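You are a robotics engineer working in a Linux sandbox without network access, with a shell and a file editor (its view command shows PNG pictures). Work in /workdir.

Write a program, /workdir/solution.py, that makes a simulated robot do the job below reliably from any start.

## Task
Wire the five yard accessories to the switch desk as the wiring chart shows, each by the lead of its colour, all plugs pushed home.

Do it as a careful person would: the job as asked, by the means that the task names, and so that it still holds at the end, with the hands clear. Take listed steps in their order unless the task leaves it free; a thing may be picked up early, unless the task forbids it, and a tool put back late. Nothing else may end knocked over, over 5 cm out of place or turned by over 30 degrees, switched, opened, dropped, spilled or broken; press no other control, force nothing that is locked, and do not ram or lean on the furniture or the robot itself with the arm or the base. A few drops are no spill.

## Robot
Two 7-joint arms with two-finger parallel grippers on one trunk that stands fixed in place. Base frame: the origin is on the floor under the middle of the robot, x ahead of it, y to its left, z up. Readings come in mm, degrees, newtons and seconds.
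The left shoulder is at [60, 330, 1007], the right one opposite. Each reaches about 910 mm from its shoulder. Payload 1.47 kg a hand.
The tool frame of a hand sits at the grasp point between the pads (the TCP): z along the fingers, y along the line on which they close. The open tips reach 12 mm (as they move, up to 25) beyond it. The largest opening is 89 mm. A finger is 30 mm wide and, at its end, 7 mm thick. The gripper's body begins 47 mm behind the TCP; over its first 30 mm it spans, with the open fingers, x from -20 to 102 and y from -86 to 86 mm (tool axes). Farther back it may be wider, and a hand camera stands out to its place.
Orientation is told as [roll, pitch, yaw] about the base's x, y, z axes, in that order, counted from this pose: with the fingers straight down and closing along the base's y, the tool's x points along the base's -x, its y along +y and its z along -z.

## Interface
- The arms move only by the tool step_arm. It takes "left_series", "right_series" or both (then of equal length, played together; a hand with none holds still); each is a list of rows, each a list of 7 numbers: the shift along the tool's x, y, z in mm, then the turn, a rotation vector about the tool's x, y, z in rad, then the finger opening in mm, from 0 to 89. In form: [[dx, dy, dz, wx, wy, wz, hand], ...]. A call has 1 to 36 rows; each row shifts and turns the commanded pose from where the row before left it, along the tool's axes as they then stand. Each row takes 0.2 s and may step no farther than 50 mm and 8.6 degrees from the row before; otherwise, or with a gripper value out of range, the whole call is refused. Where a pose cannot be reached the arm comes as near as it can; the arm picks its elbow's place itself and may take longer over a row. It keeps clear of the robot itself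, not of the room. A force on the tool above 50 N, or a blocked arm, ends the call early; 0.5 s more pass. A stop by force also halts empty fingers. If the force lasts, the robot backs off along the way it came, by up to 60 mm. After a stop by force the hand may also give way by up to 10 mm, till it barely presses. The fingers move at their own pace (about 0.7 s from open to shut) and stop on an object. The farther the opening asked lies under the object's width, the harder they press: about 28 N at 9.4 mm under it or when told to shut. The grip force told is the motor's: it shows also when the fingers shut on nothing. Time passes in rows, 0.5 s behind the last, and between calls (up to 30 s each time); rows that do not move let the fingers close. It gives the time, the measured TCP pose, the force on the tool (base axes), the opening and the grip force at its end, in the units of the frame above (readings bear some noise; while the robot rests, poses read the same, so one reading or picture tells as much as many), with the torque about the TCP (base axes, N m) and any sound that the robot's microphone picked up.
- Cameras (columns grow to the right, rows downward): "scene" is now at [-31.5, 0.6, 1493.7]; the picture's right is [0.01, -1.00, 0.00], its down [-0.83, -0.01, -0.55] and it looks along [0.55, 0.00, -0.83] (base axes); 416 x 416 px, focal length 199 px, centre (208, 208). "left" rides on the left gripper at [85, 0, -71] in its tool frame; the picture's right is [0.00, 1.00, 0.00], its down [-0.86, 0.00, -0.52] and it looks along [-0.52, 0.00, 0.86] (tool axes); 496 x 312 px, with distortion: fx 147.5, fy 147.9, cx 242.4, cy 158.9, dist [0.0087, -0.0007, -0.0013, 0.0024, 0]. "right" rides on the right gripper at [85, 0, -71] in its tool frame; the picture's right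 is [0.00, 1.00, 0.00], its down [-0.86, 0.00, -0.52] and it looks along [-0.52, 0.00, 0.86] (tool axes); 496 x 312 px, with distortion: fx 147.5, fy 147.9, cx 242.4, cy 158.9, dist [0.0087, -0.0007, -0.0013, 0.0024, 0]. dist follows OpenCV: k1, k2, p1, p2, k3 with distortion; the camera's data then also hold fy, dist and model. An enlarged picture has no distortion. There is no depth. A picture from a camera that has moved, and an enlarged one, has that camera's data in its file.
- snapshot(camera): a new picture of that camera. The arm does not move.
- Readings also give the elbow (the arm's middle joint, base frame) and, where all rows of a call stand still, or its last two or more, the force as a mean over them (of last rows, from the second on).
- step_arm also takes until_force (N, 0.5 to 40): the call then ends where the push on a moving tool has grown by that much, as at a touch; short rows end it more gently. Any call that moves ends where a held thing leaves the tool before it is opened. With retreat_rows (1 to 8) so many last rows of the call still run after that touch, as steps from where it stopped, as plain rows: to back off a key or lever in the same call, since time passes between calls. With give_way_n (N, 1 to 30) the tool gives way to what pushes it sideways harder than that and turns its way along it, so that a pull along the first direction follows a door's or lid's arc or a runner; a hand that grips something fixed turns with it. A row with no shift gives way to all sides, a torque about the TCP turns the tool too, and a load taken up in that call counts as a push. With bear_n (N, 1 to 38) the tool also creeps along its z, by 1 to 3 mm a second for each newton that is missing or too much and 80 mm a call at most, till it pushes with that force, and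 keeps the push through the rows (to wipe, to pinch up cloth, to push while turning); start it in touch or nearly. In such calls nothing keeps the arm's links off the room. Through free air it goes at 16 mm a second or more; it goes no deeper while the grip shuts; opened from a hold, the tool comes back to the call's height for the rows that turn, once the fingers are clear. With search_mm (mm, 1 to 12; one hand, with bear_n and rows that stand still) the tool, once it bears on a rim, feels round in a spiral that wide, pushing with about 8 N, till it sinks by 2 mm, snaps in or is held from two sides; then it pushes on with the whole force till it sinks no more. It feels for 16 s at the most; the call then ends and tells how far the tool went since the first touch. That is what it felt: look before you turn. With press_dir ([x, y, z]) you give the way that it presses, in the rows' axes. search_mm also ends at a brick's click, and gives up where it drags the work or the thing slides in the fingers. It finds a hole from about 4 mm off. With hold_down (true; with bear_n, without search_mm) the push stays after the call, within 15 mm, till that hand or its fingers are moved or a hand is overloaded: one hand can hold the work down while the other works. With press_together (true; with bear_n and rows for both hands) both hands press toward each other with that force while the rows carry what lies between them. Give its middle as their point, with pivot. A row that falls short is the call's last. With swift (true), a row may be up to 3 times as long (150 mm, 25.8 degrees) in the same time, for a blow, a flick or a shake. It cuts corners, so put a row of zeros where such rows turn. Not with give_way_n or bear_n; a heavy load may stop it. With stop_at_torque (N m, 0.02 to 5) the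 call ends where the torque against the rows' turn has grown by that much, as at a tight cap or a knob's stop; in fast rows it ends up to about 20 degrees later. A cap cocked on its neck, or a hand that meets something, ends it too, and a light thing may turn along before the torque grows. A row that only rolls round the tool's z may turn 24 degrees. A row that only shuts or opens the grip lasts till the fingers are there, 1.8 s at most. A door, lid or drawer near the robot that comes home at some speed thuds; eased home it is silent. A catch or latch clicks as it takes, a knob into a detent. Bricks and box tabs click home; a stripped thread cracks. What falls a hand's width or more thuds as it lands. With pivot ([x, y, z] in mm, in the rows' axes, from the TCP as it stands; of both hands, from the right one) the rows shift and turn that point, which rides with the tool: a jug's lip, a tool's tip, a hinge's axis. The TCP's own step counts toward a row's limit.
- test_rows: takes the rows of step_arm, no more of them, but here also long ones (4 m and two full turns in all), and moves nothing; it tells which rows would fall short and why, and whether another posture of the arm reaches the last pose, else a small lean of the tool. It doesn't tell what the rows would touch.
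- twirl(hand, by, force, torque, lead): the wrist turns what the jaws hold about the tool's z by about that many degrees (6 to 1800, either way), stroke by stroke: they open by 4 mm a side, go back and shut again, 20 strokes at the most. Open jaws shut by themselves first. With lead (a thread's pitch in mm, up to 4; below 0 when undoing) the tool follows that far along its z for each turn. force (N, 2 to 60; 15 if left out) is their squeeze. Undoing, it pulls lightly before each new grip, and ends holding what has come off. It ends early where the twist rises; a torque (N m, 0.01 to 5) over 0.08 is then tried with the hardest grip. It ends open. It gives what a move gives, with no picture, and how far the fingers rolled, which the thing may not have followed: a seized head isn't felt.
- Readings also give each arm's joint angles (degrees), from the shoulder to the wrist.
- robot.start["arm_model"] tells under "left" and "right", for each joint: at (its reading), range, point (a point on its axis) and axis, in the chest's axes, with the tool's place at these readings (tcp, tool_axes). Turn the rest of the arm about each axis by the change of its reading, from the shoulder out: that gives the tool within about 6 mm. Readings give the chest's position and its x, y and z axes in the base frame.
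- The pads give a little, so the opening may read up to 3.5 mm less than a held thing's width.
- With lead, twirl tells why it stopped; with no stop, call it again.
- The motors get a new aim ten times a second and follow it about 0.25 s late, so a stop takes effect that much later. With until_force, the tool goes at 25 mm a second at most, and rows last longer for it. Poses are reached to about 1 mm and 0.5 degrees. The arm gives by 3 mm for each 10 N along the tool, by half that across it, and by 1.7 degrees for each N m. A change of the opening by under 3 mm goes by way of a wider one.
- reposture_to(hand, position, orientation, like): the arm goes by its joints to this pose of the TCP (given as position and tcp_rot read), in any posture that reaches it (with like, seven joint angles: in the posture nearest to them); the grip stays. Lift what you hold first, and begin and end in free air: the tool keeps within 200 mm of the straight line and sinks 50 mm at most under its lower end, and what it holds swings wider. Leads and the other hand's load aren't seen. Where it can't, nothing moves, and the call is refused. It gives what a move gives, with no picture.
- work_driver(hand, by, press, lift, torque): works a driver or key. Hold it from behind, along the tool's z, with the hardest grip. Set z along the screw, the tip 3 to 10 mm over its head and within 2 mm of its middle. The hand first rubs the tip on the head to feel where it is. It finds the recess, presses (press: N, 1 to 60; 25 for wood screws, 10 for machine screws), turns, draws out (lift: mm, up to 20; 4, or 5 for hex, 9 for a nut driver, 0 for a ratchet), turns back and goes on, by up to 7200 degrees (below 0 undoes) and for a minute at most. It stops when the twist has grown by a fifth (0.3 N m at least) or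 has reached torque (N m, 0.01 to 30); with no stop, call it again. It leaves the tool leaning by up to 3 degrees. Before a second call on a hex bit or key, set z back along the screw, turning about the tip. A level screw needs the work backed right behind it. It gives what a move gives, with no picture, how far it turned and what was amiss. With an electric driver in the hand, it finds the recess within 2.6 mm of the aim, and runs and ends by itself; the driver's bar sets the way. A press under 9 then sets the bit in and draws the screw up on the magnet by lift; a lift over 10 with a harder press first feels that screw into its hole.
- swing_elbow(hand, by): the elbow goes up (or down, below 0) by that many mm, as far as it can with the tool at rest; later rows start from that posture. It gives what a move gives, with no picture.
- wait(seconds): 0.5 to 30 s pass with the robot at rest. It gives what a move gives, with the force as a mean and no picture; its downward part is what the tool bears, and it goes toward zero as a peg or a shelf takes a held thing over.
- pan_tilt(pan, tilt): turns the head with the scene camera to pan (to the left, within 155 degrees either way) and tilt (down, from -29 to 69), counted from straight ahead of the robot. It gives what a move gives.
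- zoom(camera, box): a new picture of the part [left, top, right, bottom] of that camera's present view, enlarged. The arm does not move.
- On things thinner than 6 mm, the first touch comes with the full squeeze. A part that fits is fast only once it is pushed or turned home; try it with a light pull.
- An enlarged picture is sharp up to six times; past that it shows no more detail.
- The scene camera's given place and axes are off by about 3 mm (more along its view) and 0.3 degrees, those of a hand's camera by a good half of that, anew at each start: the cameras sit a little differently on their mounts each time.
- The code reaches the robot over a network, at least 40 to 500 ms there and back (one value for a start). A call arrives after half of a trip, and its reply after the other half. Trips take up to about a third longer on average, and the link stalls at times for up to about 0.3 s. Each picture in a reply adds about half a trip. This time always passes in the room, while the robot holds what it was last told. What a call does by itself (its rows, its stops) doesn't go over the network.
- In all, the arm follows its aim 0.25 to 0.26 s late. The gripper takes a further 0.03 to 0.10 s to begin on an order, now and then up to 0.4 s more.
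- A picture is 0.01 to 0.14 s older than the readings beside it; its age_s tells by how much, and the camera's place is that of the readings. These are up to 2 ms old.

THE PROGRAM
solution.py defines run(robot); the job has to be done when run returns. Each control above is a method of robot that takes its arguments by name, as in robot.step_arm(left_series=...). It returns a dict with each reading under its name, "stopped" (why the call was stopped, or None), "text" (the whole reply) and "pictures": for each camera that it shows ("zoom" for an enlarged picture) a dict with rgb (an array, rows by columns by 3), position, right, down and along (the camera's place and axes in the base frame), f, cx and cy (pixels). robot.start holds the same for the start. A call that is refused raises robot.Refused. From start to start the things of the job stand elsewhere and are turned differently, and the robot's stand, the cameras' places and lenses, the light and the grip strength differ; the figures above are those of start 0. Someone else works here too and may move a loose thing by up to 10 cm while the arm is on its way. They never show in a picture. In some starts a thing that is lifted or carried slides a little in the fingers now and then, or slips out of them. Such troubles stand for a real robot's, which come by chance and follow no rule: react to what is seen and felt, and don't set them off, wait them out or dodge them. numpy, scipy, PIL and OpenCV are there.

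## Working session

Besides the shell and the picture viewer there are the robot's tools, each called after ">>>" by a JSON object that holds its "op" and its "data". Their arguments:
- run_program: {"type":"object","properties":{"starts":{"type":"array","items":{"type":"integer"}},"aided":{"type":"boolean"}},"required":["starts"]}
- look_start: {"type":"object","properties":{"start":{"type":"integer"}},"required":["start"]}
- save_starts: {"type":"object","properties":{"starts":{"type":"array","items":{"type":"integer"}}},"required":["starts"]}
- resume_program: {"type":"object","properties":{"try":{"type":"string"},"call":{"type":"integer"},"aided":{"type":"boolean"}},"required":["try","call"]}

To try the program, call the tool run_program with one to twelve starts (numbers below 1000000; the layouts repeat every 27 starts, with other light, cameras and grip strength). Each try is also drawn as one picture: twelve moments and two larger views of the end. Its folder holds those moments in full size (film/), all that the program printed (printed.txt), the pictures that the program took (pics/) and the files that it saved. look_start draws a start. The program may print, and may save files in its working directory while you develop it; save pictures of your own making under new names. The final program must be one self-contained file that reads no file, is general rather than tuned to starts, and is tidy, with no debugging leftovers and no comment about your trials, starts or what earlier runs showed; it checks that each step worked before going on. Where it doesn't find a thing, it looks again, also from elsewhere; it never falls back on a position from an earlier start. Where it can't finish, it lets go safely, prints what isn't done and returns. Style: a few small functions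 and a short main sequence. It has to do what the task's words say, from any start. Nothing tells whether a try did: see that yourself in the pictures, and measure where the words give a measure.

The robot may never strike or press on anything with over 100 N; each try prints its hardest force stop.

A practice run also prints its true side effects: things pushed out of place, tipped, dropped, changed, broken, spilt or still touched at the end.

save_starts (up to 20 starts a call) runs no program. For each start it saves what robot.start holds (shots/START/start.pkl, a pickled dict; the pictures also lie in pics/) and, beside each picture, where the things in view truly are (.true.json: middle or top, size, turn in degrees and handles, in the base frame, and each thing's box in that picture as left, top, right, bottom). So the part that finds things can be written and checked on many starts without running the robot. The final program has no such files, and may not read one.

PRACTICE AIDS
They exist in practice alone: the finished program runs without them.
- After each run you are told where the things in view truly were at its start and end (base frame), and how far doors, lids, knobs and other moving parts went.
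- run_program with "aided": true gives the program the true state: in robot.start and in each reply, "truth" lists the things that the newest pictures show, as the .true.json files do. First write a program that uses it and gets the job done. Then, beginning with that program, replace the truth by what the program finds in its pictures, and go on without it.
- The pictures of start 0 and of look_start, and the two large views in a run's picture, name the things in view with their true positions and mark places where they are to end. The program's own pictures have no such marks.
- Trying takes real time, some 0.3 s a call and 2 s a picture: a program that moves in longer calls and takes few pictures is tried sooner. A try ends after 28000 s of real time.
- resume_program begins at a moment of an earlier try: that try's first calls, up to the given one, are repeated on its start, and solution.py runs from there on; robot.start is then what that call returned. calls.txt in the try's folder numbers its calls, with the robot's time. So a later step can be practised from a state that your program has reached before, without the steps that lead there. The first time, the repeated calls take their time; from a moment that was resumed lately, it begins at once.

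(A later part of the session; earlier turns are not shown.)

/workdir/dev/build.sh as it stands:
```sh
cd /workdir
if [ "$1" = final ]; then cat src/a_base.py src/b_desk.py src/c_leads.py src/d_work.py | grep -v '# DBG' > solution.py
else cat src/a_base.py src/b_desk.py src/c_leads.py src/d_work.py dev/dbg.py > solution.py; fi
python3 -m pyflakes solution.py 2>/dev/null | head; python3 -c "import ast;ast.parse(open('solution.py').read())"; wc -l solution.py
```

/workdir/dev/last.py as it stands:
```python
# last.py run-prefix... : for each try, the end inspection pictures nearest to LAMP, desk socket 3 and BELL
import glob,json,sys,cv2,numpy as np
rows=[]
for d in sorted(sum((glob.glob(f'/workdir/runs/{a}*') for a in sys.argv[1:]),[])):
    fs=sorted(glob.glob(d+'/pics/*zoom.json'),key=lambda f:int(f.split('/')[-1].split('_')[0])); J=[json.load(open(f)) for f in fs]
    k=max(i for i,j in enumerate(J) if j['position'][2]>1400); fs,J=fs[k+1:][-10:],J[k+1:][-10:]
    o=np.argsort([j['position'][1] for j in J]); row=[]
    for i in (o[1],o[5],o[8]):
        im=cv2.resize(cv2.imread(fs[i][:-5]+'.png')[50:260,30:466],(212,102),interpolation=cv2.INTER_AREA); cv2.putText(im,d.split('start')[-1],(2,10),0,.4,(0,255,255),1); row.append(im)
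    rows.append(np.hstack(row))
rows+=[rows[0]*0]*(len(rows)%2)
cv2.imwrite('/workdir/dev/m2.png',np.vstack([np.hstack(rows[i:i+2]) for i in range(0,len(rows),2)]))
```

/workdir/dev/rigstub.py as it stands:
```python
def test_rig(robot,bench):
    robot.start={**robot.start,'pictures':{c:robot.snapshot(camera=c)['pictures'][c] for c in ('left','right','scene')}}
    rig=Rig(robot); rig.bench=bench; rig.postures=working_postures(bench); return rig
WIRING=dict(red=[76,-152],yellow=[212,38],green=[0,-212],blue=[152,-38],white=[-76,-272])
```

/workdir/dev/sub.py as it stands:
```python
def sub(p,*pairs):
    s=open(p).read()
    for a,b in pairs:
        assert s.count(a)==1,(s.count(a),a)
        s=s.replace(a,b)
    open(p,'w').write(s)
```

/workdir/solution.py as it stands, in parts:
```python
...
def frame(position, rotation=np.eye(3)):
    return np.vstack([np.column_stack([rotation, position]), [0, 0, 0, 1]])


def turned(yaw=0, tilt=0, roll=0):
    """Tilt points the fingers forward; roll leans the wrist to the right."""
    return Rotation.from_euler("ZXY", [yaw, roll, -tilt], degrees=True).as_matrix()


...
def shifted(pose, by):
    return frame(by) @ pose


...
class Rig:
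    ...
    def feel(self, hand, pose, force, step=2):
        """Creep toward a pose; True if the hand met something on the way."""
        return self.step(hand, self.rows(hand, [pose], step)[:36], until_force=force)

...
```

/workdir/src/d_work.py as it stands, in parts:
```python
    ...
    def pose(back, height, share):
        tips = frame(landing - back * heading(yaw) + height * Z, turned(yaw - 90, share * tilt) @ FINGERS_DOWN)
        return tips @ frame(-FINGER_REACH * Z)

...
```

>>> {"op": "resume_program", "data": {"try": "059_start1139", "call": 105}}

```text
start 1139: the program ran to its end; ended at 207 s after 0 calls; force stops 1, the hardest at 50 N; side effects: yellow lead a is still touched; picture: runs/065_start1139/film.png
truly, at the start (base frame, mm): red lead middle [467.0, -120.0, 742.0]; red plug middle [505.0, -13.0, 746.0], turned 147.0 degrees; red plug middle [549.0, -41.0, 746.0], turned 147.0 degrees; yellow lead middle [434.0, 74.0, 743.0]; yellow plug middle [497.0, 169.0, 746.0], turned 133.0 degrees; yellow plug middle [533.0, 131.0, 746.0], turned 133.0 degrees; green lead middle [633.0, -219.0, 743.0]; green plug middle [676.0, -113.0, 746.0], turned 144.0 degrees; green plug middle [719.0, -143.0, 746.0], turned 144.0 degrees; blue lead middle [566.0, -49.0, 743.0]; blue plug middle [628.0, 46.0, 746.0], turned 133.0 degrees; blue plug middle [664.0, 8.0, 746.0], turned 133.0 degrees; white lead middle [287.0, 104.0, 743.0]; white plug middle [355.0, 195.0, 746.0], turned 130.0 degrees; white plug middle [389.0, 155.0, 746.0], turned 130.0 degrees; door lever middle [361.0, 519.0, 1021.0], turned to -0.0 degrees (shut 0.0, open 40.0)
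truly, at the end (base frame, mm): red lead middle [467.0, -120.0, 742.0]; red plug middle [549.0, -41.0, 746.0], turned 147.0 degrees; yellow lead middle [428.0, 129.0, 753.0]; yellow plug middle [439.0, 265.0, 768.0], turned 135.0 degrees; yellow plug middle [562.0, 141.0, 768.0], turned 135.0 degrees; green lead middle [633.0, -219.0, 743.0]; green plug middle [676.0, -113.0, 746.0], turned 144.0 degrees; green plug middle [719.0, -143.0, 746.0], turned 144.0 degrees; blue lead middle [566.0, -49.0, 743.0]; blue plug middle [628.0, 46.0, 746.0], turned 133.0 degrees; blue plug middle [664.0, 8.0, 746.0], turned 133.0 degrees; white lead middle [753.0, -322.0, 743.0]; white plug middle [724.0, -213.0, 746.0], turned 168.0 degrees; white plug middle [796.0, -213.0, 746.0], turned 180.0 degrees; door lever middle [361.0, 519.0, 1021.0], turned to -0.0 degrees (shut 0.0, open 40.0); dusting cloth middle [543.0, -785.0, 803.0], its own corners [[780.0, -788.0, 803.0], [553.0, -557.0, 804.0], [318.0, -780.0, 803.0], [545.0, -1010.0, 805.0]], 100% lying open
truly, parts that move: door lever turns from 0 (shut) to 40 (open) degrees: -0 at the start, -0 to -0 on the way, -0 at the end; door turns from 0 (shut) to 100 (open) degrees: 0 at the start, 0 to 0 on the way, 0 at the end
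t: 206.8
left_position: [435.1, 260.7, 790.3]
left_tcp_rot: [1.2, -6.9, 44.6]
left_ft_force: [-0.8, -0.8, 1.8]
left_ft_torque: [-0.04, -0.01, 0.0]
left_finger_gap: 13.0
left_grasp_force: 28.1
left joints allow a turn about the tool's z of: [60.0, -280.0]
stops so far: 1, the hardest at 50 N
stopped in row 8 (left hand): the force on the tool passed its limit at 50 N (the readings are from after the stop); the commanded pose is now the measured one
```

```bash
cd /workdir && cp dev/final_v7.py solution.py
```

```text
(no output)
```

```bash
cd /workdir && cat > dev/x17.py <<'E'
def run(robot):
    rig=test_rig(robot,frame([597.5,123.7,740],turned(45))); rig.gap['left']=0
    print(rig.pose('left')[:3,3])
    for f in (5,8,11,14,17,20,20):
        rig.feel('left',shifted(rig.pose('left'),25*X),f,step=1)
        print(f,rig.pose('left')[:3,3],rig.bench[:3,:3].T@rig.state['left_ft_force'],[l[:70] for l in rig.state['text'].split('\n') if not l.startswith(('left','right','chest','head','t:'))])
E
bash dev/build.sh; cat dev/rigstub.py dev/x17.py >> solution.py; grep -n "def push" -A 6 src/d_work.py | head -n 9; cat runs/05[78]*/log.txt runs/04[0-4]*/log.txt 2>/dev/null | grep "^  push" | head -n 12
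```

```text
1192 solution.py
105:def push(rig, hand):
106-    """Push along the socket till it resists; True if the plug was heard to snap in."""
107-    rig.feel(hand, shifted(rig.pose(hand), 25 * X), 17)
108-    log("  push", rig.pose(hand)[:3, 3], "snap" in rig.state["text"])  # DBG
109-    return "snap" in rig.state["text"]
110-
111-
--
132:def push_home(rig, hand, aim, home):
  push [-19.5  76.1  50.9] True
  push [-19.4  76.2  50.9] False
  push [-21.2   0.   51.6] True
  push [-21.1   0.   51.7] False
  push [ -23.5 -152.5   52.1] False
  push [ -23.5 -152.5   52.1] False
  push [-24. -38.  51.] False
  push [-23.9 -37.9  51.1] False
  push [-22.9  38.2  51.5] False
  push [-23.1  38.2  51.4] False
  push [-23.3 152.3  51.6] False
  push [-23.4 152.1  51.5] False
```

>>> {"op": "resume_program", "data": {"try": "059_start1139", "call": 103}}

```text
start 1139: the program ran to its end; ended at 222 s after 10 calls; force stops 0; side effects: yellow lead a is still touched; picture: runs/066_start1139/film.png
truly, at the start (base frame, mm): red lead middle [467.0, -120.0, 742.0]; red plug middle [505.0, -13.0, 746.0], turned 147.0 degrees; red plug middle [549.0, -41.0, 746.0], turned 147.0 degrees; yellow lead middle [434.0, 74.0, 743.0]; yellow plug middle [497.0, 169.0, 746.0], turned 133.0 degrees; yellow plug middle [533.0, 131.0, 746.0], turned 133.0 degrees; green lead middle [633.0, -219.0, 743.0]; green plug middle [676.0, -113.0, 746.0], turned 144.0 degrees; green plug middle [719.0, -143.0, 746.0], turned 144.0 degrees; blue lead middle [566.0, -49.0, 743.0]; blue plug middle [628.0, 46.0, 746.0], turned 133.0 degrees; blue plug middle [664.0, 8.0, 746.0], turned 133.0 degrees; white lead middle [287.0, 104.0, 743.0]; white plug middle [355.0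, 195.0, 746.0], turned 130.0 degrees; white plug middle [389.0, 155.0, 746.0], turned 130.0 degrees; door lever middle [361.0, 519.0, 1021.0], turned to -0.0 degrees (shut 0.0, open 40.0)
truly, at the end (base frame, mm): red lead middle [467.0, -120.0, 742.0]; yellow lead middle [428.0, 129.0, 753.0]; yellow plug middle [439.0, 265.0, 768.0], turned 135.0 degrees; yellow plug middle [562.0, 141.0, 768.0], turned 135.0 degrees; green lead middle [633.0, -219.0, 743.0]; green plug middle [676.0, -113.0, 746.0], turned 144.0 degrees; green plug middle [719.0, -143.0, 746.0], turned 144.0 degrees; blue lead middle [566.0, -49.0, 743.0]; white lead middle [753.0, -322.0, 743.0]; white plug middle [724.0, -213.0, 746.0], turned 168.0 degrees; white plug middle [796.0, -213.0, 746.0], turned 180.0 degrees; door lever middle [361.0, 519.0, 1021.0], turned to -0.0 degrees (shut 0.0, open 40.0); dusting cloth middle [543.0, -785.0, 803.0], its own corners [[780.0, -788.0, 803.0], [553.0, -557.0, 804.0], [318.0, -780.0, 803.0], [545.0, -1010.0, 805.0]], 100% lying open
truly, parts that move: door lever turns from 0 (shut) to 40 (open) degrees: -0 at the start, -0 to -0 on the way, -0 at the end; door turns from 0 (shut) to 100 (open) degrees: 0 at the start, 0 to 0 on the way, 0 at the end
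[-40.4 210.9  51.6]
5 [-28.6 211.4  51.8] [ 1.1  2.6 -0.1] ['stopped in row 15 (left hand): the force on the tool changed by as muc']
8 [-27.4 211.4  51.9] [-1.1  0.6 -1.3] ['stopped in row 7 (left hand): the force on the tool changed by as much']
11 [-26.2 211.6  51.9] [ 1.2  1.8 -1. ] ['stopped in row 8 (left hand): the force on the tool changed by as much']
14 [-22.9 211.7  51.9] [-2.4  2.8  0.8] ['heard: snap', 'stopped in row 13 (left hand): the force on the tool changed by as muc']
17 [-22.9 211.7  51.9] [-2.5  3.3  1.6] ['stopped in row 10 (left hand): the force on the tool changed by as muc']
20 [-22.9 211.7  51.9] [-1.1 -0.1 -2.8] ['stopped in row 12 (left hand): the force on the tool changed by as muc']
20 [-22.8 211.8  52.1] [-0.6  0.3 -3.3] ['stopped in row 10 (left hand): the force on the tool changed by as muc']
```

```bash
cd /workdir && cp dev/final_v7.py solution.py
```

```text
(no output)
```

```bash
cd /workdir && python3 - <<'E'
exec(open('dev/sub.py').read())
sub('src/d_work.py',("    rig.feel(hand, shifted(rig.pose(hand), 25 * X), 17)\n","    rig.feel(hand, shifted(rig.pose(hand), 25 * X), 20, step=1)\n"))
E
bash dev/build.sh final; awk 'length>120' solution.py; cp solution.py dev/final_v8.py; diff dev/final_v7.py dev/final_v8.py
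```

```text
1110 solution.py
815c815
<     rig.feel(hand, shifted(rig.pose(hand), 25 * X), 17)
---
>     rig.feel(hand, shifted(rig.pose(hand), 25 * X), 20, step=1)
```

>>> {"op": "run_program", "data": {"starts": [1141,1142,1143,1144,1145,1146,1147,1149,1166]}}

```text
start 1141: the program ran to its end; ended at 740 s after 362 calls; force stops 0; side effects: none; picture: runs/067_start1141/film.png
truly, at the start (base frame, mm): red lead middle [588.0, -74.0, 743.0]; red plug middle [635.0, 29.0, 746.0], turned 143.0 degrees; red plug middle [677.0, -3.0, 746.0], turned 143.0 degrees; yellow lead middle [426.0, 3.0, 744.0]; yellow plug middle [431.0, 116.0, 746.0], turned 162.0 degrees; yellow plug middle [482.0, 102.0, 746.0], turned 164.0 degrees; green lead middle [527.0, -123.0, 744.0]; green plug middle [622.0, -50.0, 746.0], turned 116.0 degrees; green plug middle [632.0, -100.0, 747.0], turned 120.0 degrees; blue lead middle [499.0, 30.0, 743.0]; blue plug middle [562.0, 124.0, 746.0], turned 133.0 degrees; blue plug middle [598.0, 86.0, 746.0], turned 133.0 degrees; white lead middle [426.0, 90.0, 743.0]; white plug middle [459.0, 199.0, 746.0], turned 150.0 degrees; white plug middle [504.0, 172.0, 746.0], turned 150.0 degrees; door lever middle [361.0, 519.0, 1021.0], turned to -0.0 degrees (shut 0.0, open 40.0)
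truly, at the end (base frame, mm): red lead middle [548.0, 20.0, 755.0]; red plug middle [535.0, 168.0, 768.0], turned 135.0 degrees; red plug middle [696.0, 7.0, 768.0], turned 135.0 degrees; yellow lead middle [426.0, 131.0, 752.0]; yellow plug middle [439.0, 265.0, 768.0], turned 135.0 degrees; yellow plug middle [562.0, 142.0, 768.0], turned 135.0 degrees; green lead middle [592.0, -27.0, 754.0]; green plug middle [588.0, 115.0, 768.0], turned 135.0 degrees; green plug middle [738.0, -35.0, 768.0], turned 136.0 degrees; blue lead middle [477.0, 83.0, 753.0]; blue plug middle [481.0, 222.0, 768.0], turned 135.0 degrees; blue plug middle [615.0, 88.0, 768.0], turned 135.0 degrees; white lead middle [640.0, -79.0, 754.0]; white plug middle [642.0, 61.0, 768.0], turned 136.0 degrees; white plug middle [781.0, -78.0, 768.0], turned 136.0 degrees; door lever middle [361.0, 519.0, 1021.0], turned to -0.0 degrees (shut 0.0, open 40.0)
truly, parts that move: door lever turns from 0 (shut) to 40 (open) degrees: -0 at the start, -0 to -0 on the way, -0 at the end
All five leads are wired and pushed home.

start 1142: the program ran to its end; ended at 687 s after 357 calls; force stops 0; side effects: none; picture: runs/067_start1142/film.png
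truly, at the start (base frame, mm): red lead middle [541.0, -156.0, 743.0]; red plug middle [589.0, -52.0, 746.0], turned 142.0 degrees; red plug middle [630.0, -85.0, 746.0], turned 142.0 degrees; yellow lead middle [442.0, 80.0, 743.0]; yellow plug middle [508.0, 172.0, 746.0], turned 132.0 degrees; yellow plug middle [543.0, 133.0, 746.0], turned 132.0 degrees; green lead middle [671.0, -269.0, 743.0]; green plug middle [658.0, -156.0, 746.0], turned 173.0 degrees; green plug middle [709.0, -162.0, 746.0], turned 173.0 degrees; blue lead middle [499.0, -13.0, 743.0]; blue plug middle [555.0, 86.0, 746.0], turned 137.0 degrees; blue plug middle [593.0, 50.0, 746.0], turned 137.0 degrees; white lead middle [372.0, 31.0, 743.0]; white plug middle [418.0, 135.0, 746.0], turned 142.0 degrees; white plug middle [460.0, 104.0, 746.0], turned 141.0 degrees; door lever middle [361.0, 519.0, 1021.0], turned to -0.0 degrees (shut 0.0, open 40.0)
truly, at the end (base frame, mm): red lead middle [549.0, 21.0, 754.0]; red plug middle [535.0, 168.0, 768.0], turned 135.0 degrees; red plug middle [696.0, 7.0, 768.0], turned 135.0 degrees; yellow lead middle [428.0, 130.0, 753.0]; yellow plug middle [438.0, 265.0, 768.0], turned 135.0 degrees; yellow plug middle [562.0, 142.0, 768.0], turned 135.0 degrees; green lead middle [594.0, -29.0, 753.0]; green plug middle [589.0, 115.0, 768.0], turned 135.0 degrees; green plug middle [738.0, -35.0, 768.0], turned 135.0 degrees; blue lead middle [477.0, 83.0, 753.0]; blue plug middle [481.0, 222.0, 768.0], turned 135.0 degrees; blue plug middle [615.0, 88.0, 768.0], turned 135.0 degrees; white lead middle [641.0, -80.0, 753.0]; white plug middle [642.0, 61.0, 768.0], turned 135.0 degrees; white plug middle [781.0, -78.0, 768.0], turned 135.0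 degrees; door lever middle [361.0, 519.0, 1021.0], turned to -0.0 degrees (shut 0.0, open 40.0)
truly, parts that move: door lever turns from 0 (shut) to 40 (open) degrees: -0 at the start, -0 to -0 on the way, -0 at the end
All five leads are wired and pushed home.

start 1143: the program ran to its end; ended at 1137 s after 534 calls; force stops 0; side effects: none; picture: runs/067_start1143/film.png
truly, at the start (base frame, mm): red lead middle [564.0, -97.0, 743.0]; red plug middle [615.0, 4.0, 746.0], turned 140.0 degrees; red plug middle [655.0, -29.0, 746.0], turned 140.0 degrees; yellow lead middle [417.0, 85.0, 743.0]; yellow plug middle [504.0, 158.0, 746.0], turned 122.0 degrees; yellow plug middle [528.0, 113.0, 746.0], turned 117.0 degrees; green lead middle [532.0, -195.0, 742.0]; green plug middle [587.0, -95.0, 747.0], turned 138.0 degrees; green plug middle [625.0, -131.0, 746.0], turned 137.0 degrees; blue lead middle [483.0, -40.0, 743.0]; blue plug middle [545.0, 55.0, 746.0], turned 134.0 degrees; blue plug middle [581.0, 18.0, 746.0], turned 134.0 degrees; white lead middle [370.0, 105.0, 743.0]; white plug middle [386.0, 217.0, 746.0], turned 158.0 degrees; white plug middle [435.0, 200.0, 746.0], turned 156.0 degrees; door lever middle [361.0, 519.0, 1021.0], turned to -0.0 degrees (shut 0.0, open 40.0)
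truly, at the end (base frame, mm): red lead middle [550.0, 19.0, 754.0]; red plug middle [535.0, 168.0, 768.0], turned 135.0 degrees; red plug middle [696.0, 7.0, 768.0], turned 135.0 degrees; yellow lead middle [427.0, 130.0, 752.0]; yellow plug middle [438.0, 265.0, 768.0], turned 135.0 degrees; yellow plug middle [561.0, 142.0, 768.0], turned 134.0 degrees; green lead middle [593.0, -28.0, 754.0]; green plug middle [588.0, 115.0, 768.0], turned 134.0 degrees; green plug middle [738.0, -35.0, 768.0], turned 134.0 degrees; blue lead middle [476.0, 85.0, 753.0]; blue plug middle [481.0, 222.0, 768.0], turned 134.0 degrees; blue plug middle [615.0, 88.0, 768.0], turned 135.0 degrees; white lead middle [665.0, -64.0, 759.0]; white plug middle [642.0, 61.0, 768.0], turned -45.0 degrees; white plug middle [781.0, -78.0, 768.0], turned -45.0 degrees; door lever middle [361.0, 519.0, 1021.0], turned to -0.0 degrees (shut 0.0, open 40.0)
truly, parts that move: door lever turns from 0 (shut) to 40 (open) degrees: -0 at the start, -0 to -0 on the way, -0 at the end
Trying again: no single cable is between the fingers.
Trying again: no single cable is between the fingers.
All five leads are wired and pushed home.

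start 1144: the program ran to its end; ended at 719 s after 364 calls; force stops 0; side effects: none; picture: runs/067_start1144/film.png
truly, at the start (base frame, mm): red lead middle [545.0, -150.0, 743.0]; red plug middle [578.0, -41.0, 746.0], turned 150.0 degrees; red plug middle [623.0, -68.0, 746.0], turned 150.0 degrees; yellow lead middle [446.0, 76.0, 743.0]; yellow plug middle [509.0, 171.0, 746.0], turned 133.0 degrees; yellow plug middle [545.0, 133.0, 746.0], turned 133.0 degrees; green lead middle [690.0, -178.0, 743.0]; green plug middle [740.0, -76.0, 746.0], turned 140.0 degrees; green plug middle [780.0, -109.0, 746.0], turned 140.0 degrees; blue lead middle [542.0, -12.0, 743.0]; blue plug middle [638.0, 43.0, 746.0], turned 113.0 degrees; blue plug middle [658.0, -5.0, 746.0], turned 113.0 degrees; white lead middle [283.0, 129.0, 743.0]; white plug middle [380.0, 188.0, 746.0], turned 108.0 degrees; white plug middle [396.0, 139.0, 746.0], turned 108.0 degrees; door lever middle [361.0, 519.0, 1021.0], turned to -0.0 degrees (shut 0.0, open 40.0)
truly, at the end (base frame, mm): red lead middle [548.0, 21.0, 754.0]; red plug middle [535.0, 168.0, 768.0], turned 135.0 degrees; red plug middle [696.0, 7.0, 768.0], turned 135.0 degrees; yellow lead middle [427.0, 130.0, 752.0]; yellow plug middle [438.0, 265.0, 768.0], turned 135.0 degrees; yellow plug middle [561.0, 142.0, 768.0], turned 134.0 degrees; green lead middle [594.0, -29.0, 753.0]; green plug middle [589.0, 115.0, 768.0], turned 135.0 degrees; green plug middle [738.0, -35.0, 768.0], turned 135.0 degrees; blue lead middle [473.0, 88.0, 753.0]; blue plug middle [481.0, 222.0, 768.0], turned 135.0 degrees; blue plug middle [615.0, 88.0, 768.0], turned 135.0 degrees; white lead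 middle [640.0, -79.0, 753.0]; white plug middle [642.0, 61.0, 768.0], turned 136.0 degrees; white plug middle [781.0, -78.0, 768.0], turned 135.0 degrees; door lever middle [361.0, 519.0, 1021.0], turned to -0.0 degrees (shut 0.0, open 40.0)
truly, parts that move: door lever turns from 0 (shut) to 40 (open) degrees: -0 at the start, -0 to -0 on the way, -0 at the end
All five leads are wired and pushed home.

start 1145: the program ran to its end; ended at 687 s after 339 calls; force stops 0; side effects: none; picture: runs/067_start1145/film.png
truly, at the start (base frame, mm): red lead middle [517.0, -142.0, 743.0]; red plug middle [582.0, -49.0, 746.0], turned 132.0 degrees; red plug middle [616.0, -88.0, 747.0], turned 132.0 degrees; yellow lead middle [414.0, 33.0, 743.0]; yellow plug middle [450.0, 142.0, 746.0], turned 149.0 degrees; yellow plug middle [494.0, 114.0, 746.0], turned 149.0 degrees; green lead middle [628.0, -96.0, 743.0]; green plug middle [686.0, 2.0, 746.0], turned 136.0 degrees; green plug middle [724.0, -34.0, 746.0], turned 136.0 degrees; blue lead middle [493.0, -54.0, 743.0]; blue plug middle [519.0, 57.0, 746.0], turned 154.0 degrees; blue plug middle [566.0, 34.0, 746.0], turned 154.0 degrees; white lead middle [388.0, 127.0, 743.0]; white plug middle [437.0, 224.0, 746.0], turned 149.0 degrees; white plug middle [482.0, 197.0, 746.0], turned 149.0 degrees; door lever middle [361.0, 519.0, 1021.0], turned to -0.0 degrees (shut 0.0, open 40.0)
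truly, at the end (base frame, mm): red lead middle [547.0, 21.0, 755.0]; red plug middle [535.0, 168.0, 768.0], turned 135.0 degrees; red plug middle [696.0, 7.0, 768.0], turned 135.0 degrees; yellow lead middle [428.0, 130.0, 753.0]; yellow plug middle [439.0, 265.0, 768.0], turned 135.0 degrees; yellow plug middle [562.0, 142.0, 768.0], turned 135.0 degrees; green lead middle [594.0, -29.0, 753.0]; green plug middle [588.0, 115.0, 768.0], turned 135.0 degrees; green plug middle [738.0, -35.0, 768.0], turned 135.0 degrees; blue lead middle [477.0, 83.0, 753.0]; blue plug middle [481.0, 222.0, 768.0], turned 135.0 degrees; blue plug middle [615.0, 88.0, 768.0], turned 135.0 degrees; white lead middle [636.0, -73.0, 754.0]; white plug middle [642.0, 61.0, 768.0], turned 135.0 degrees; white plug middle [781.0, -78.0, 768.0], turned 135.0 degrees; door lever middle [361.0, 519.0, 1021.0], turned to -0.0 degrees (shut 0.0, open 40.0)
truly, parts that move: door lever turns from 0 (shut) to 40 (open) degrees: -0 at the start, -0 to -0 on the way, -0 at the end
All five leads are wired and pushed home.

start 1146: the program ran to its end; ended at 700 s after 349 calls; force stops 0; side effects: none; picture: runs/067_start1146/film.png
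truly, at the start (base frame, mm): red lead middle [603.0, -56.0, 743.0]; red plug middle [643.0, 53.0, 746.0], turned 148.0 degrees; red plug middle [683.0, 20.0, 746.0], turned 145.0 degrees; yellow lead middle [410.0, 185.0, 743.0]; yellow plug middle [492.0, 264.0, 746.0], turned 120.0 degrees; yellow plug middle [518.0, 219.0, 746.0], turned 124.0 degrees; green lead middle [643.0, -111.0, 743.0]; green plug middle [736.0, -45.0, 746.0], turned 114.0 degrees; green plug middle [756.0, -92.0, 746.0], turned 112.0 degrees; blue lead middle [473.0, 99.0, 743.0]; blue plug middle [541.0, 191.0, 746.0], turned 130.0 degrees; blue plug middle [574.0, 151.0, 746.0], turned 130.0 degrees; white lead middle [375.0, 177.0, 744.0]; white plug middle [387.0, 287.0, 746.0], turned 153.0 degrees; white plug middle [439.0, 275.0, 747.0], turned 159.0 degrees; door lever middle [361.0, 589.0, 1021.0], turned to -0.0 degrees (shut 0.0, open 40.0)
truly, at the end (base frame, mm): red lead middle [553.0, 108.0, 755.0]; red plug middle [535.0, 239.0, 768.0], turned 135.0 degrees; red plug middle [696.0, 78.0, 768.0], turned 135.0 degrees; yellow lead middle [426.0, 202.0, 752.0]; yellow plug middle [439.0, 335.0, 768.0], turned 135.0 degrees; yellow plug middle [562.0, 212.0, 768.0], turned 135.0 degrees; green lead middle [597.0, 50.0, 753.0]; green plug middle [588.0, 185.0, 768.0], turned 135.0 degrees; green plug middle [738.0, 35.0, 768.0], turned 135.0 degrees; blue lead middle [477.0, 155.0, 752.0]; blue plug middle [481.0, 293.0, 768.0], turned 135.0 degrees; blue plug middle [615.0, 159.0, 768.0], turned 135.0 degrees; white lead middle [641.0, -9.0, 753.0]; white plug middle [642.0, 132.0, 768.0], turned 135.0 degrees; white plug middle [781.0, -7.0, 768.0], turned 136.0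 degrees; door lever middle [361.0, 589.0, 1021.0], turned to -0.0 degrees (shut 0.0, open 40.0)
truly, parts that move: door lever turns from 0 (shut) to 40 (open) degrees: -0 at the start, -0 to -0 on the way, -0 at the end
All five leads are wired and pushed home.

start 1147: the program ran to its end; ended at 805 s after 355 calls; force stops 0; side effects: none; picture: runs/067_start1147/film.png
truly, at the start (base frame, mm): red lead middle [602.0, -95.0, 743.0]; red plug middle [647.0, 10.0, 746.0], turned 144.0 degrees; red plug middle [688.0, -22.0, 746.0], turned 144.0 degrees; yellow lead middle [402.0, 11.0, 743.0]; yellow plug middle [459.0, 110.0, 746.0], turned 137.0 degrees; yellow plug middle [497.0, 74.0, 746.0], turned 137.0 degrees; green lead middle [593.0, -176.0, 743.0]; green plug middle [686.0, -110.0, 747.0], turned 111.0 degrees; green plug middle [706.0, -158.0, 746.0], turned 112.0 degrees; blue lead middle [486.0, 20.0, 743.0]; blue plug middle [555.0, 116.0, 746.0], turned 118.0 degrees; blue plug middle [579.0, 70.0, 746.0], turned 118.0 degrees; white lead middle [329.0, 116.0, 743.0]; white plug middle [392.0, 211.0, 746.0], turned 133.0 degrees; white plug middle [428.0, 173.0, 746.0], turned 133.0 degrees; door lever middle [361.0, 519.0, 1021.0], turned to -0.0 degrees (shut 0.0, open 40.0)
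truly, at the end (base frame, mm): red lead middle [548.0, 20.0, 755.0]; red plug middle [535.0, 168.0, 768.0], turned 135.0 degrees; red plug middle [696.0, 7.0, 768.0], turned 135.0 degrees; yellow lead middle [426.0, 131.0, 752.0]; yellow plug middle [438.0, 265.0, 768.0], turned 135.0 degrees; yellow plug middle [562.0, 142.0, 768.0], turned 135.0 degrees; green lead middle [593.0, -29.0, 753.0]; green plug middle [588.0, 115.0, 768.0], turned 135.0 degrees; green plug middle [738.0, -35.0, 768.0], turned 135.0 degrees; blue lead middle [486.0, 77.0, 753.0]; blue plug middle [481.0, 222.0, 768.0], turned 135.0 degrees; blue plug middle [615.0, 88.0, 768.0], turned 135.0 degrees; white lead middle [641.0, -79.0, 753.0]; white plug middle [642.0, 61.0, 768.0], turned 135.0 degrees; white plug middle [781.0, -78.0, 768.0], turned 135.0 degrees; door lever middle [361.0, 519.0, 1021.0], turned to -0.0 degrees (shut 0.0, open 40.0)
truly, parts that move: door lever turns from 0 (shut) to 40 (open) degrees: -0 at the start, -0 to -0 on the way, -0 at the end
All five leads are wired and pushed home.

start 1149: the program ran to its end; ended at 689 s after 364 calls; force stops 0; side effects: none; picture: runs/067_start1149/film.png
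truly, at the start (base frame, mm): red lead middle [601.0, -86.0, 743.0]; red plug middle [666.0, 7.0, 746.0], turned 132.0 degrees; red plug middle [701.0, -32.0, 746.0], turned 132.0 degrees; yellow lead middle [391.0, 46.0, 743.0]; yellow plug middle [443.0, 147.0, 746.0], turned 139.0 degrees; yellow plug middle [483.0, 113.0, 746.0], turned 139.0 degrees; green lead middle [605.0, -234.0, 742.0]; green plug middle [645.0, -127.0, 746.0], turned 146.0 degrees; green plug middle [688.0, -156.0, 746.0], turned 146.0 degrees; blue lead middle [473.0, -44.0, 743.0]; blue plug middle [550.0, 39.0, 746.0], turned 124.0 degrees; blue plug middle [579.0, -4.0, 746.0], turned 124.0 degrees; white lead middle [348.0, 168.0, 743.0]; white plug middle [421.0, 255.0, 746.0], turned 127.0 degrees; white plug middle [452.0, 214.0, 746.0], turned 127.0 degrees; door lever middle [361.0, 519.0, 1021.0], turned to -0.0 degrees (shut 0.0, open 40.0)
truly, at the end (base frame, mm): red lead middle [547.0, 22.0, 754.0]; red plug middle [535.0, 168.0, 768.0], turned 135.0 degrees; red plug middle [696.0, 7.0, 768.0], turned 135.0 degrees; yellow lead middle [428.0, 130.0, 753.0]; yellow plug middle [438.0, 265.0, 768.0], turned 135.0 degrees; yellow plug middle [562.0, 142.0, 768.0], turned 135.0 degrees; green lead middle [594.0, -29.0, 754.0]; green plug middle [588.0, 115.0, 768.0], turned 135.0 degrees; green plug middle [738.0, -35.0, 768.0], turned 135.0 degrees; blue lead middle [476.0, 85.0, 753.0]; blue plug middle [481.0, 222.0, 768.0], turned 135.0 degrees; blue plug middle [615.0, 88.0, 768.0], turned 135.0 degrees; white lead middle [641.0, -79.0, 753.0]; white plug middle [642.0, 61.0, 768.0], turned 135.0 degrees; white plug middle [781.0, -78.0, 768.0], turned 135.0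 degrees; door lever middle [361.0, 519.0, 1021.0], turned to -0.0 degrees (shut 0.0, open 40.0)
truly, parts that move: door lever turns from 0 (shut) to 40 (open) degrees: -0 at the start, -0 to -0 on the way, -0 at the end
All five leads are wired and pushed home.

start 1166: the program ran to its end; ended at 693 s after 370 calls; force stops 0; side effects: none; picture: runs/067_start1166/film.png
truly, at the start (base frame, mm): red lead middle [467.0, -120.0, 742.0]; red plug middle [505.0, -13.0, 746.0], turned 147.0 degrees; red plug middle [549.0, -41.0, 746.0], turned 147.0 degrees; yellow lead middle [434.0, 74.0, 743.0]; yellow plug middle [497.0, 169.0, 746.0], turned 133.0 degrees; yellow plug middle [533.0, 131.0, 746.0], turned 133.0 degrees; green lead middle [633.0, -219.0, 743.0]; green plug middle [676.0, -113.0, 746.0], turned 144.0 degrees; green plug middle [719.0, -143.0, 746.0], turned 144.0 degrees; blue lead middle [566.0, -49.0, 743.0]; blue plug middle [628.0, 46.0, 746.0], turned 133.0 degrees; blue plug middle [664.0, 8.0, 746.0], turned 133.0 degrees; white lead middle [287.0, 104.0, 743.0]; white plug middle [355.0, 195.0, 746.0], turned 130.0 degrees; white plug middle [389.0, 155.0, 746.0], turned 130.0 degrees; door lever middle [361.0, 519.0, 1021.0], turned to -0.0 degrees (shut 0.0, open 40.0)
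truly, at the end (base frame, mm): red lead middle [547.0, 22.0, 753.0]; red plug middle [535.0, 168.0, 767.0], turned 135.0 degrees; red plug middle [696.0, 7.0, 769.0], turned 135.0 degrees; yellow lead middle [428.0, 130.0, 752.0]; yellow plug middle [438.0, 265.0, 768.0], turned 135.0 degrees; yellow plug middle [562.0, 142.0, 768.0], turned 135.0 degrees; green lead middle [593.0, -28.0, 755.0]; green plug middle [588.0, 115.0, 768.0], turned 135.0 degrees; blue lead middle [478.0, 82.0, 754.0]; blue plug middle [481.0, 222.0, 768.0], turned 136.0 degrees; blue plug middle [615.0, 88.0, 769.0], turned 135.0 degrees; white lead middle [642.0, -80.0, 753.0]; white plug middle [642.0, 61.0, 768.0], turned 135.0 degrees; white plug middle [781.0, -78.0, 768.0], turned 136.0 degrees; door lever middle [361.0, 519.0, 1021.0], turned to -0.0 degrees (shut 0.0, open 40.0); door middle [157.0, 723.0, 999.0], turned to 0.0 degrees (shut 0.0, open 100.0)
truly, parts that move: door lever turns from 0 (shut) to 40 (open) degrees: -0 at the start, -0 to -0 on the way, -0 at the end; door turns from 0 (shut) to 100 (open) degrees: 0 at the start, 0 to 0 on the way, 0 at the end
All five leads are wired and pushed home.
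```

```bash
cd /workdir && python3 dev/last.py 067
```

```text
(no output)
```

View /workdir/dev/m2.png

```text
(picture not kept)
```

```bash
cd /workdir && cmp solution.py dev/final_v8.py && echo "solution.py is final v8"; ls -d runs/06[6-9]* | tr '\n' ' '
```

```text
solution.py is final v8
runs/066_start1139 runs/067_start1141 runs/067_start1142 runs/067_start1143 runs/067_start1144 runs/067_start1145 runs/067_start1146 runs/067_start1147 runs/067_start1149 runs/067_start1166 
```

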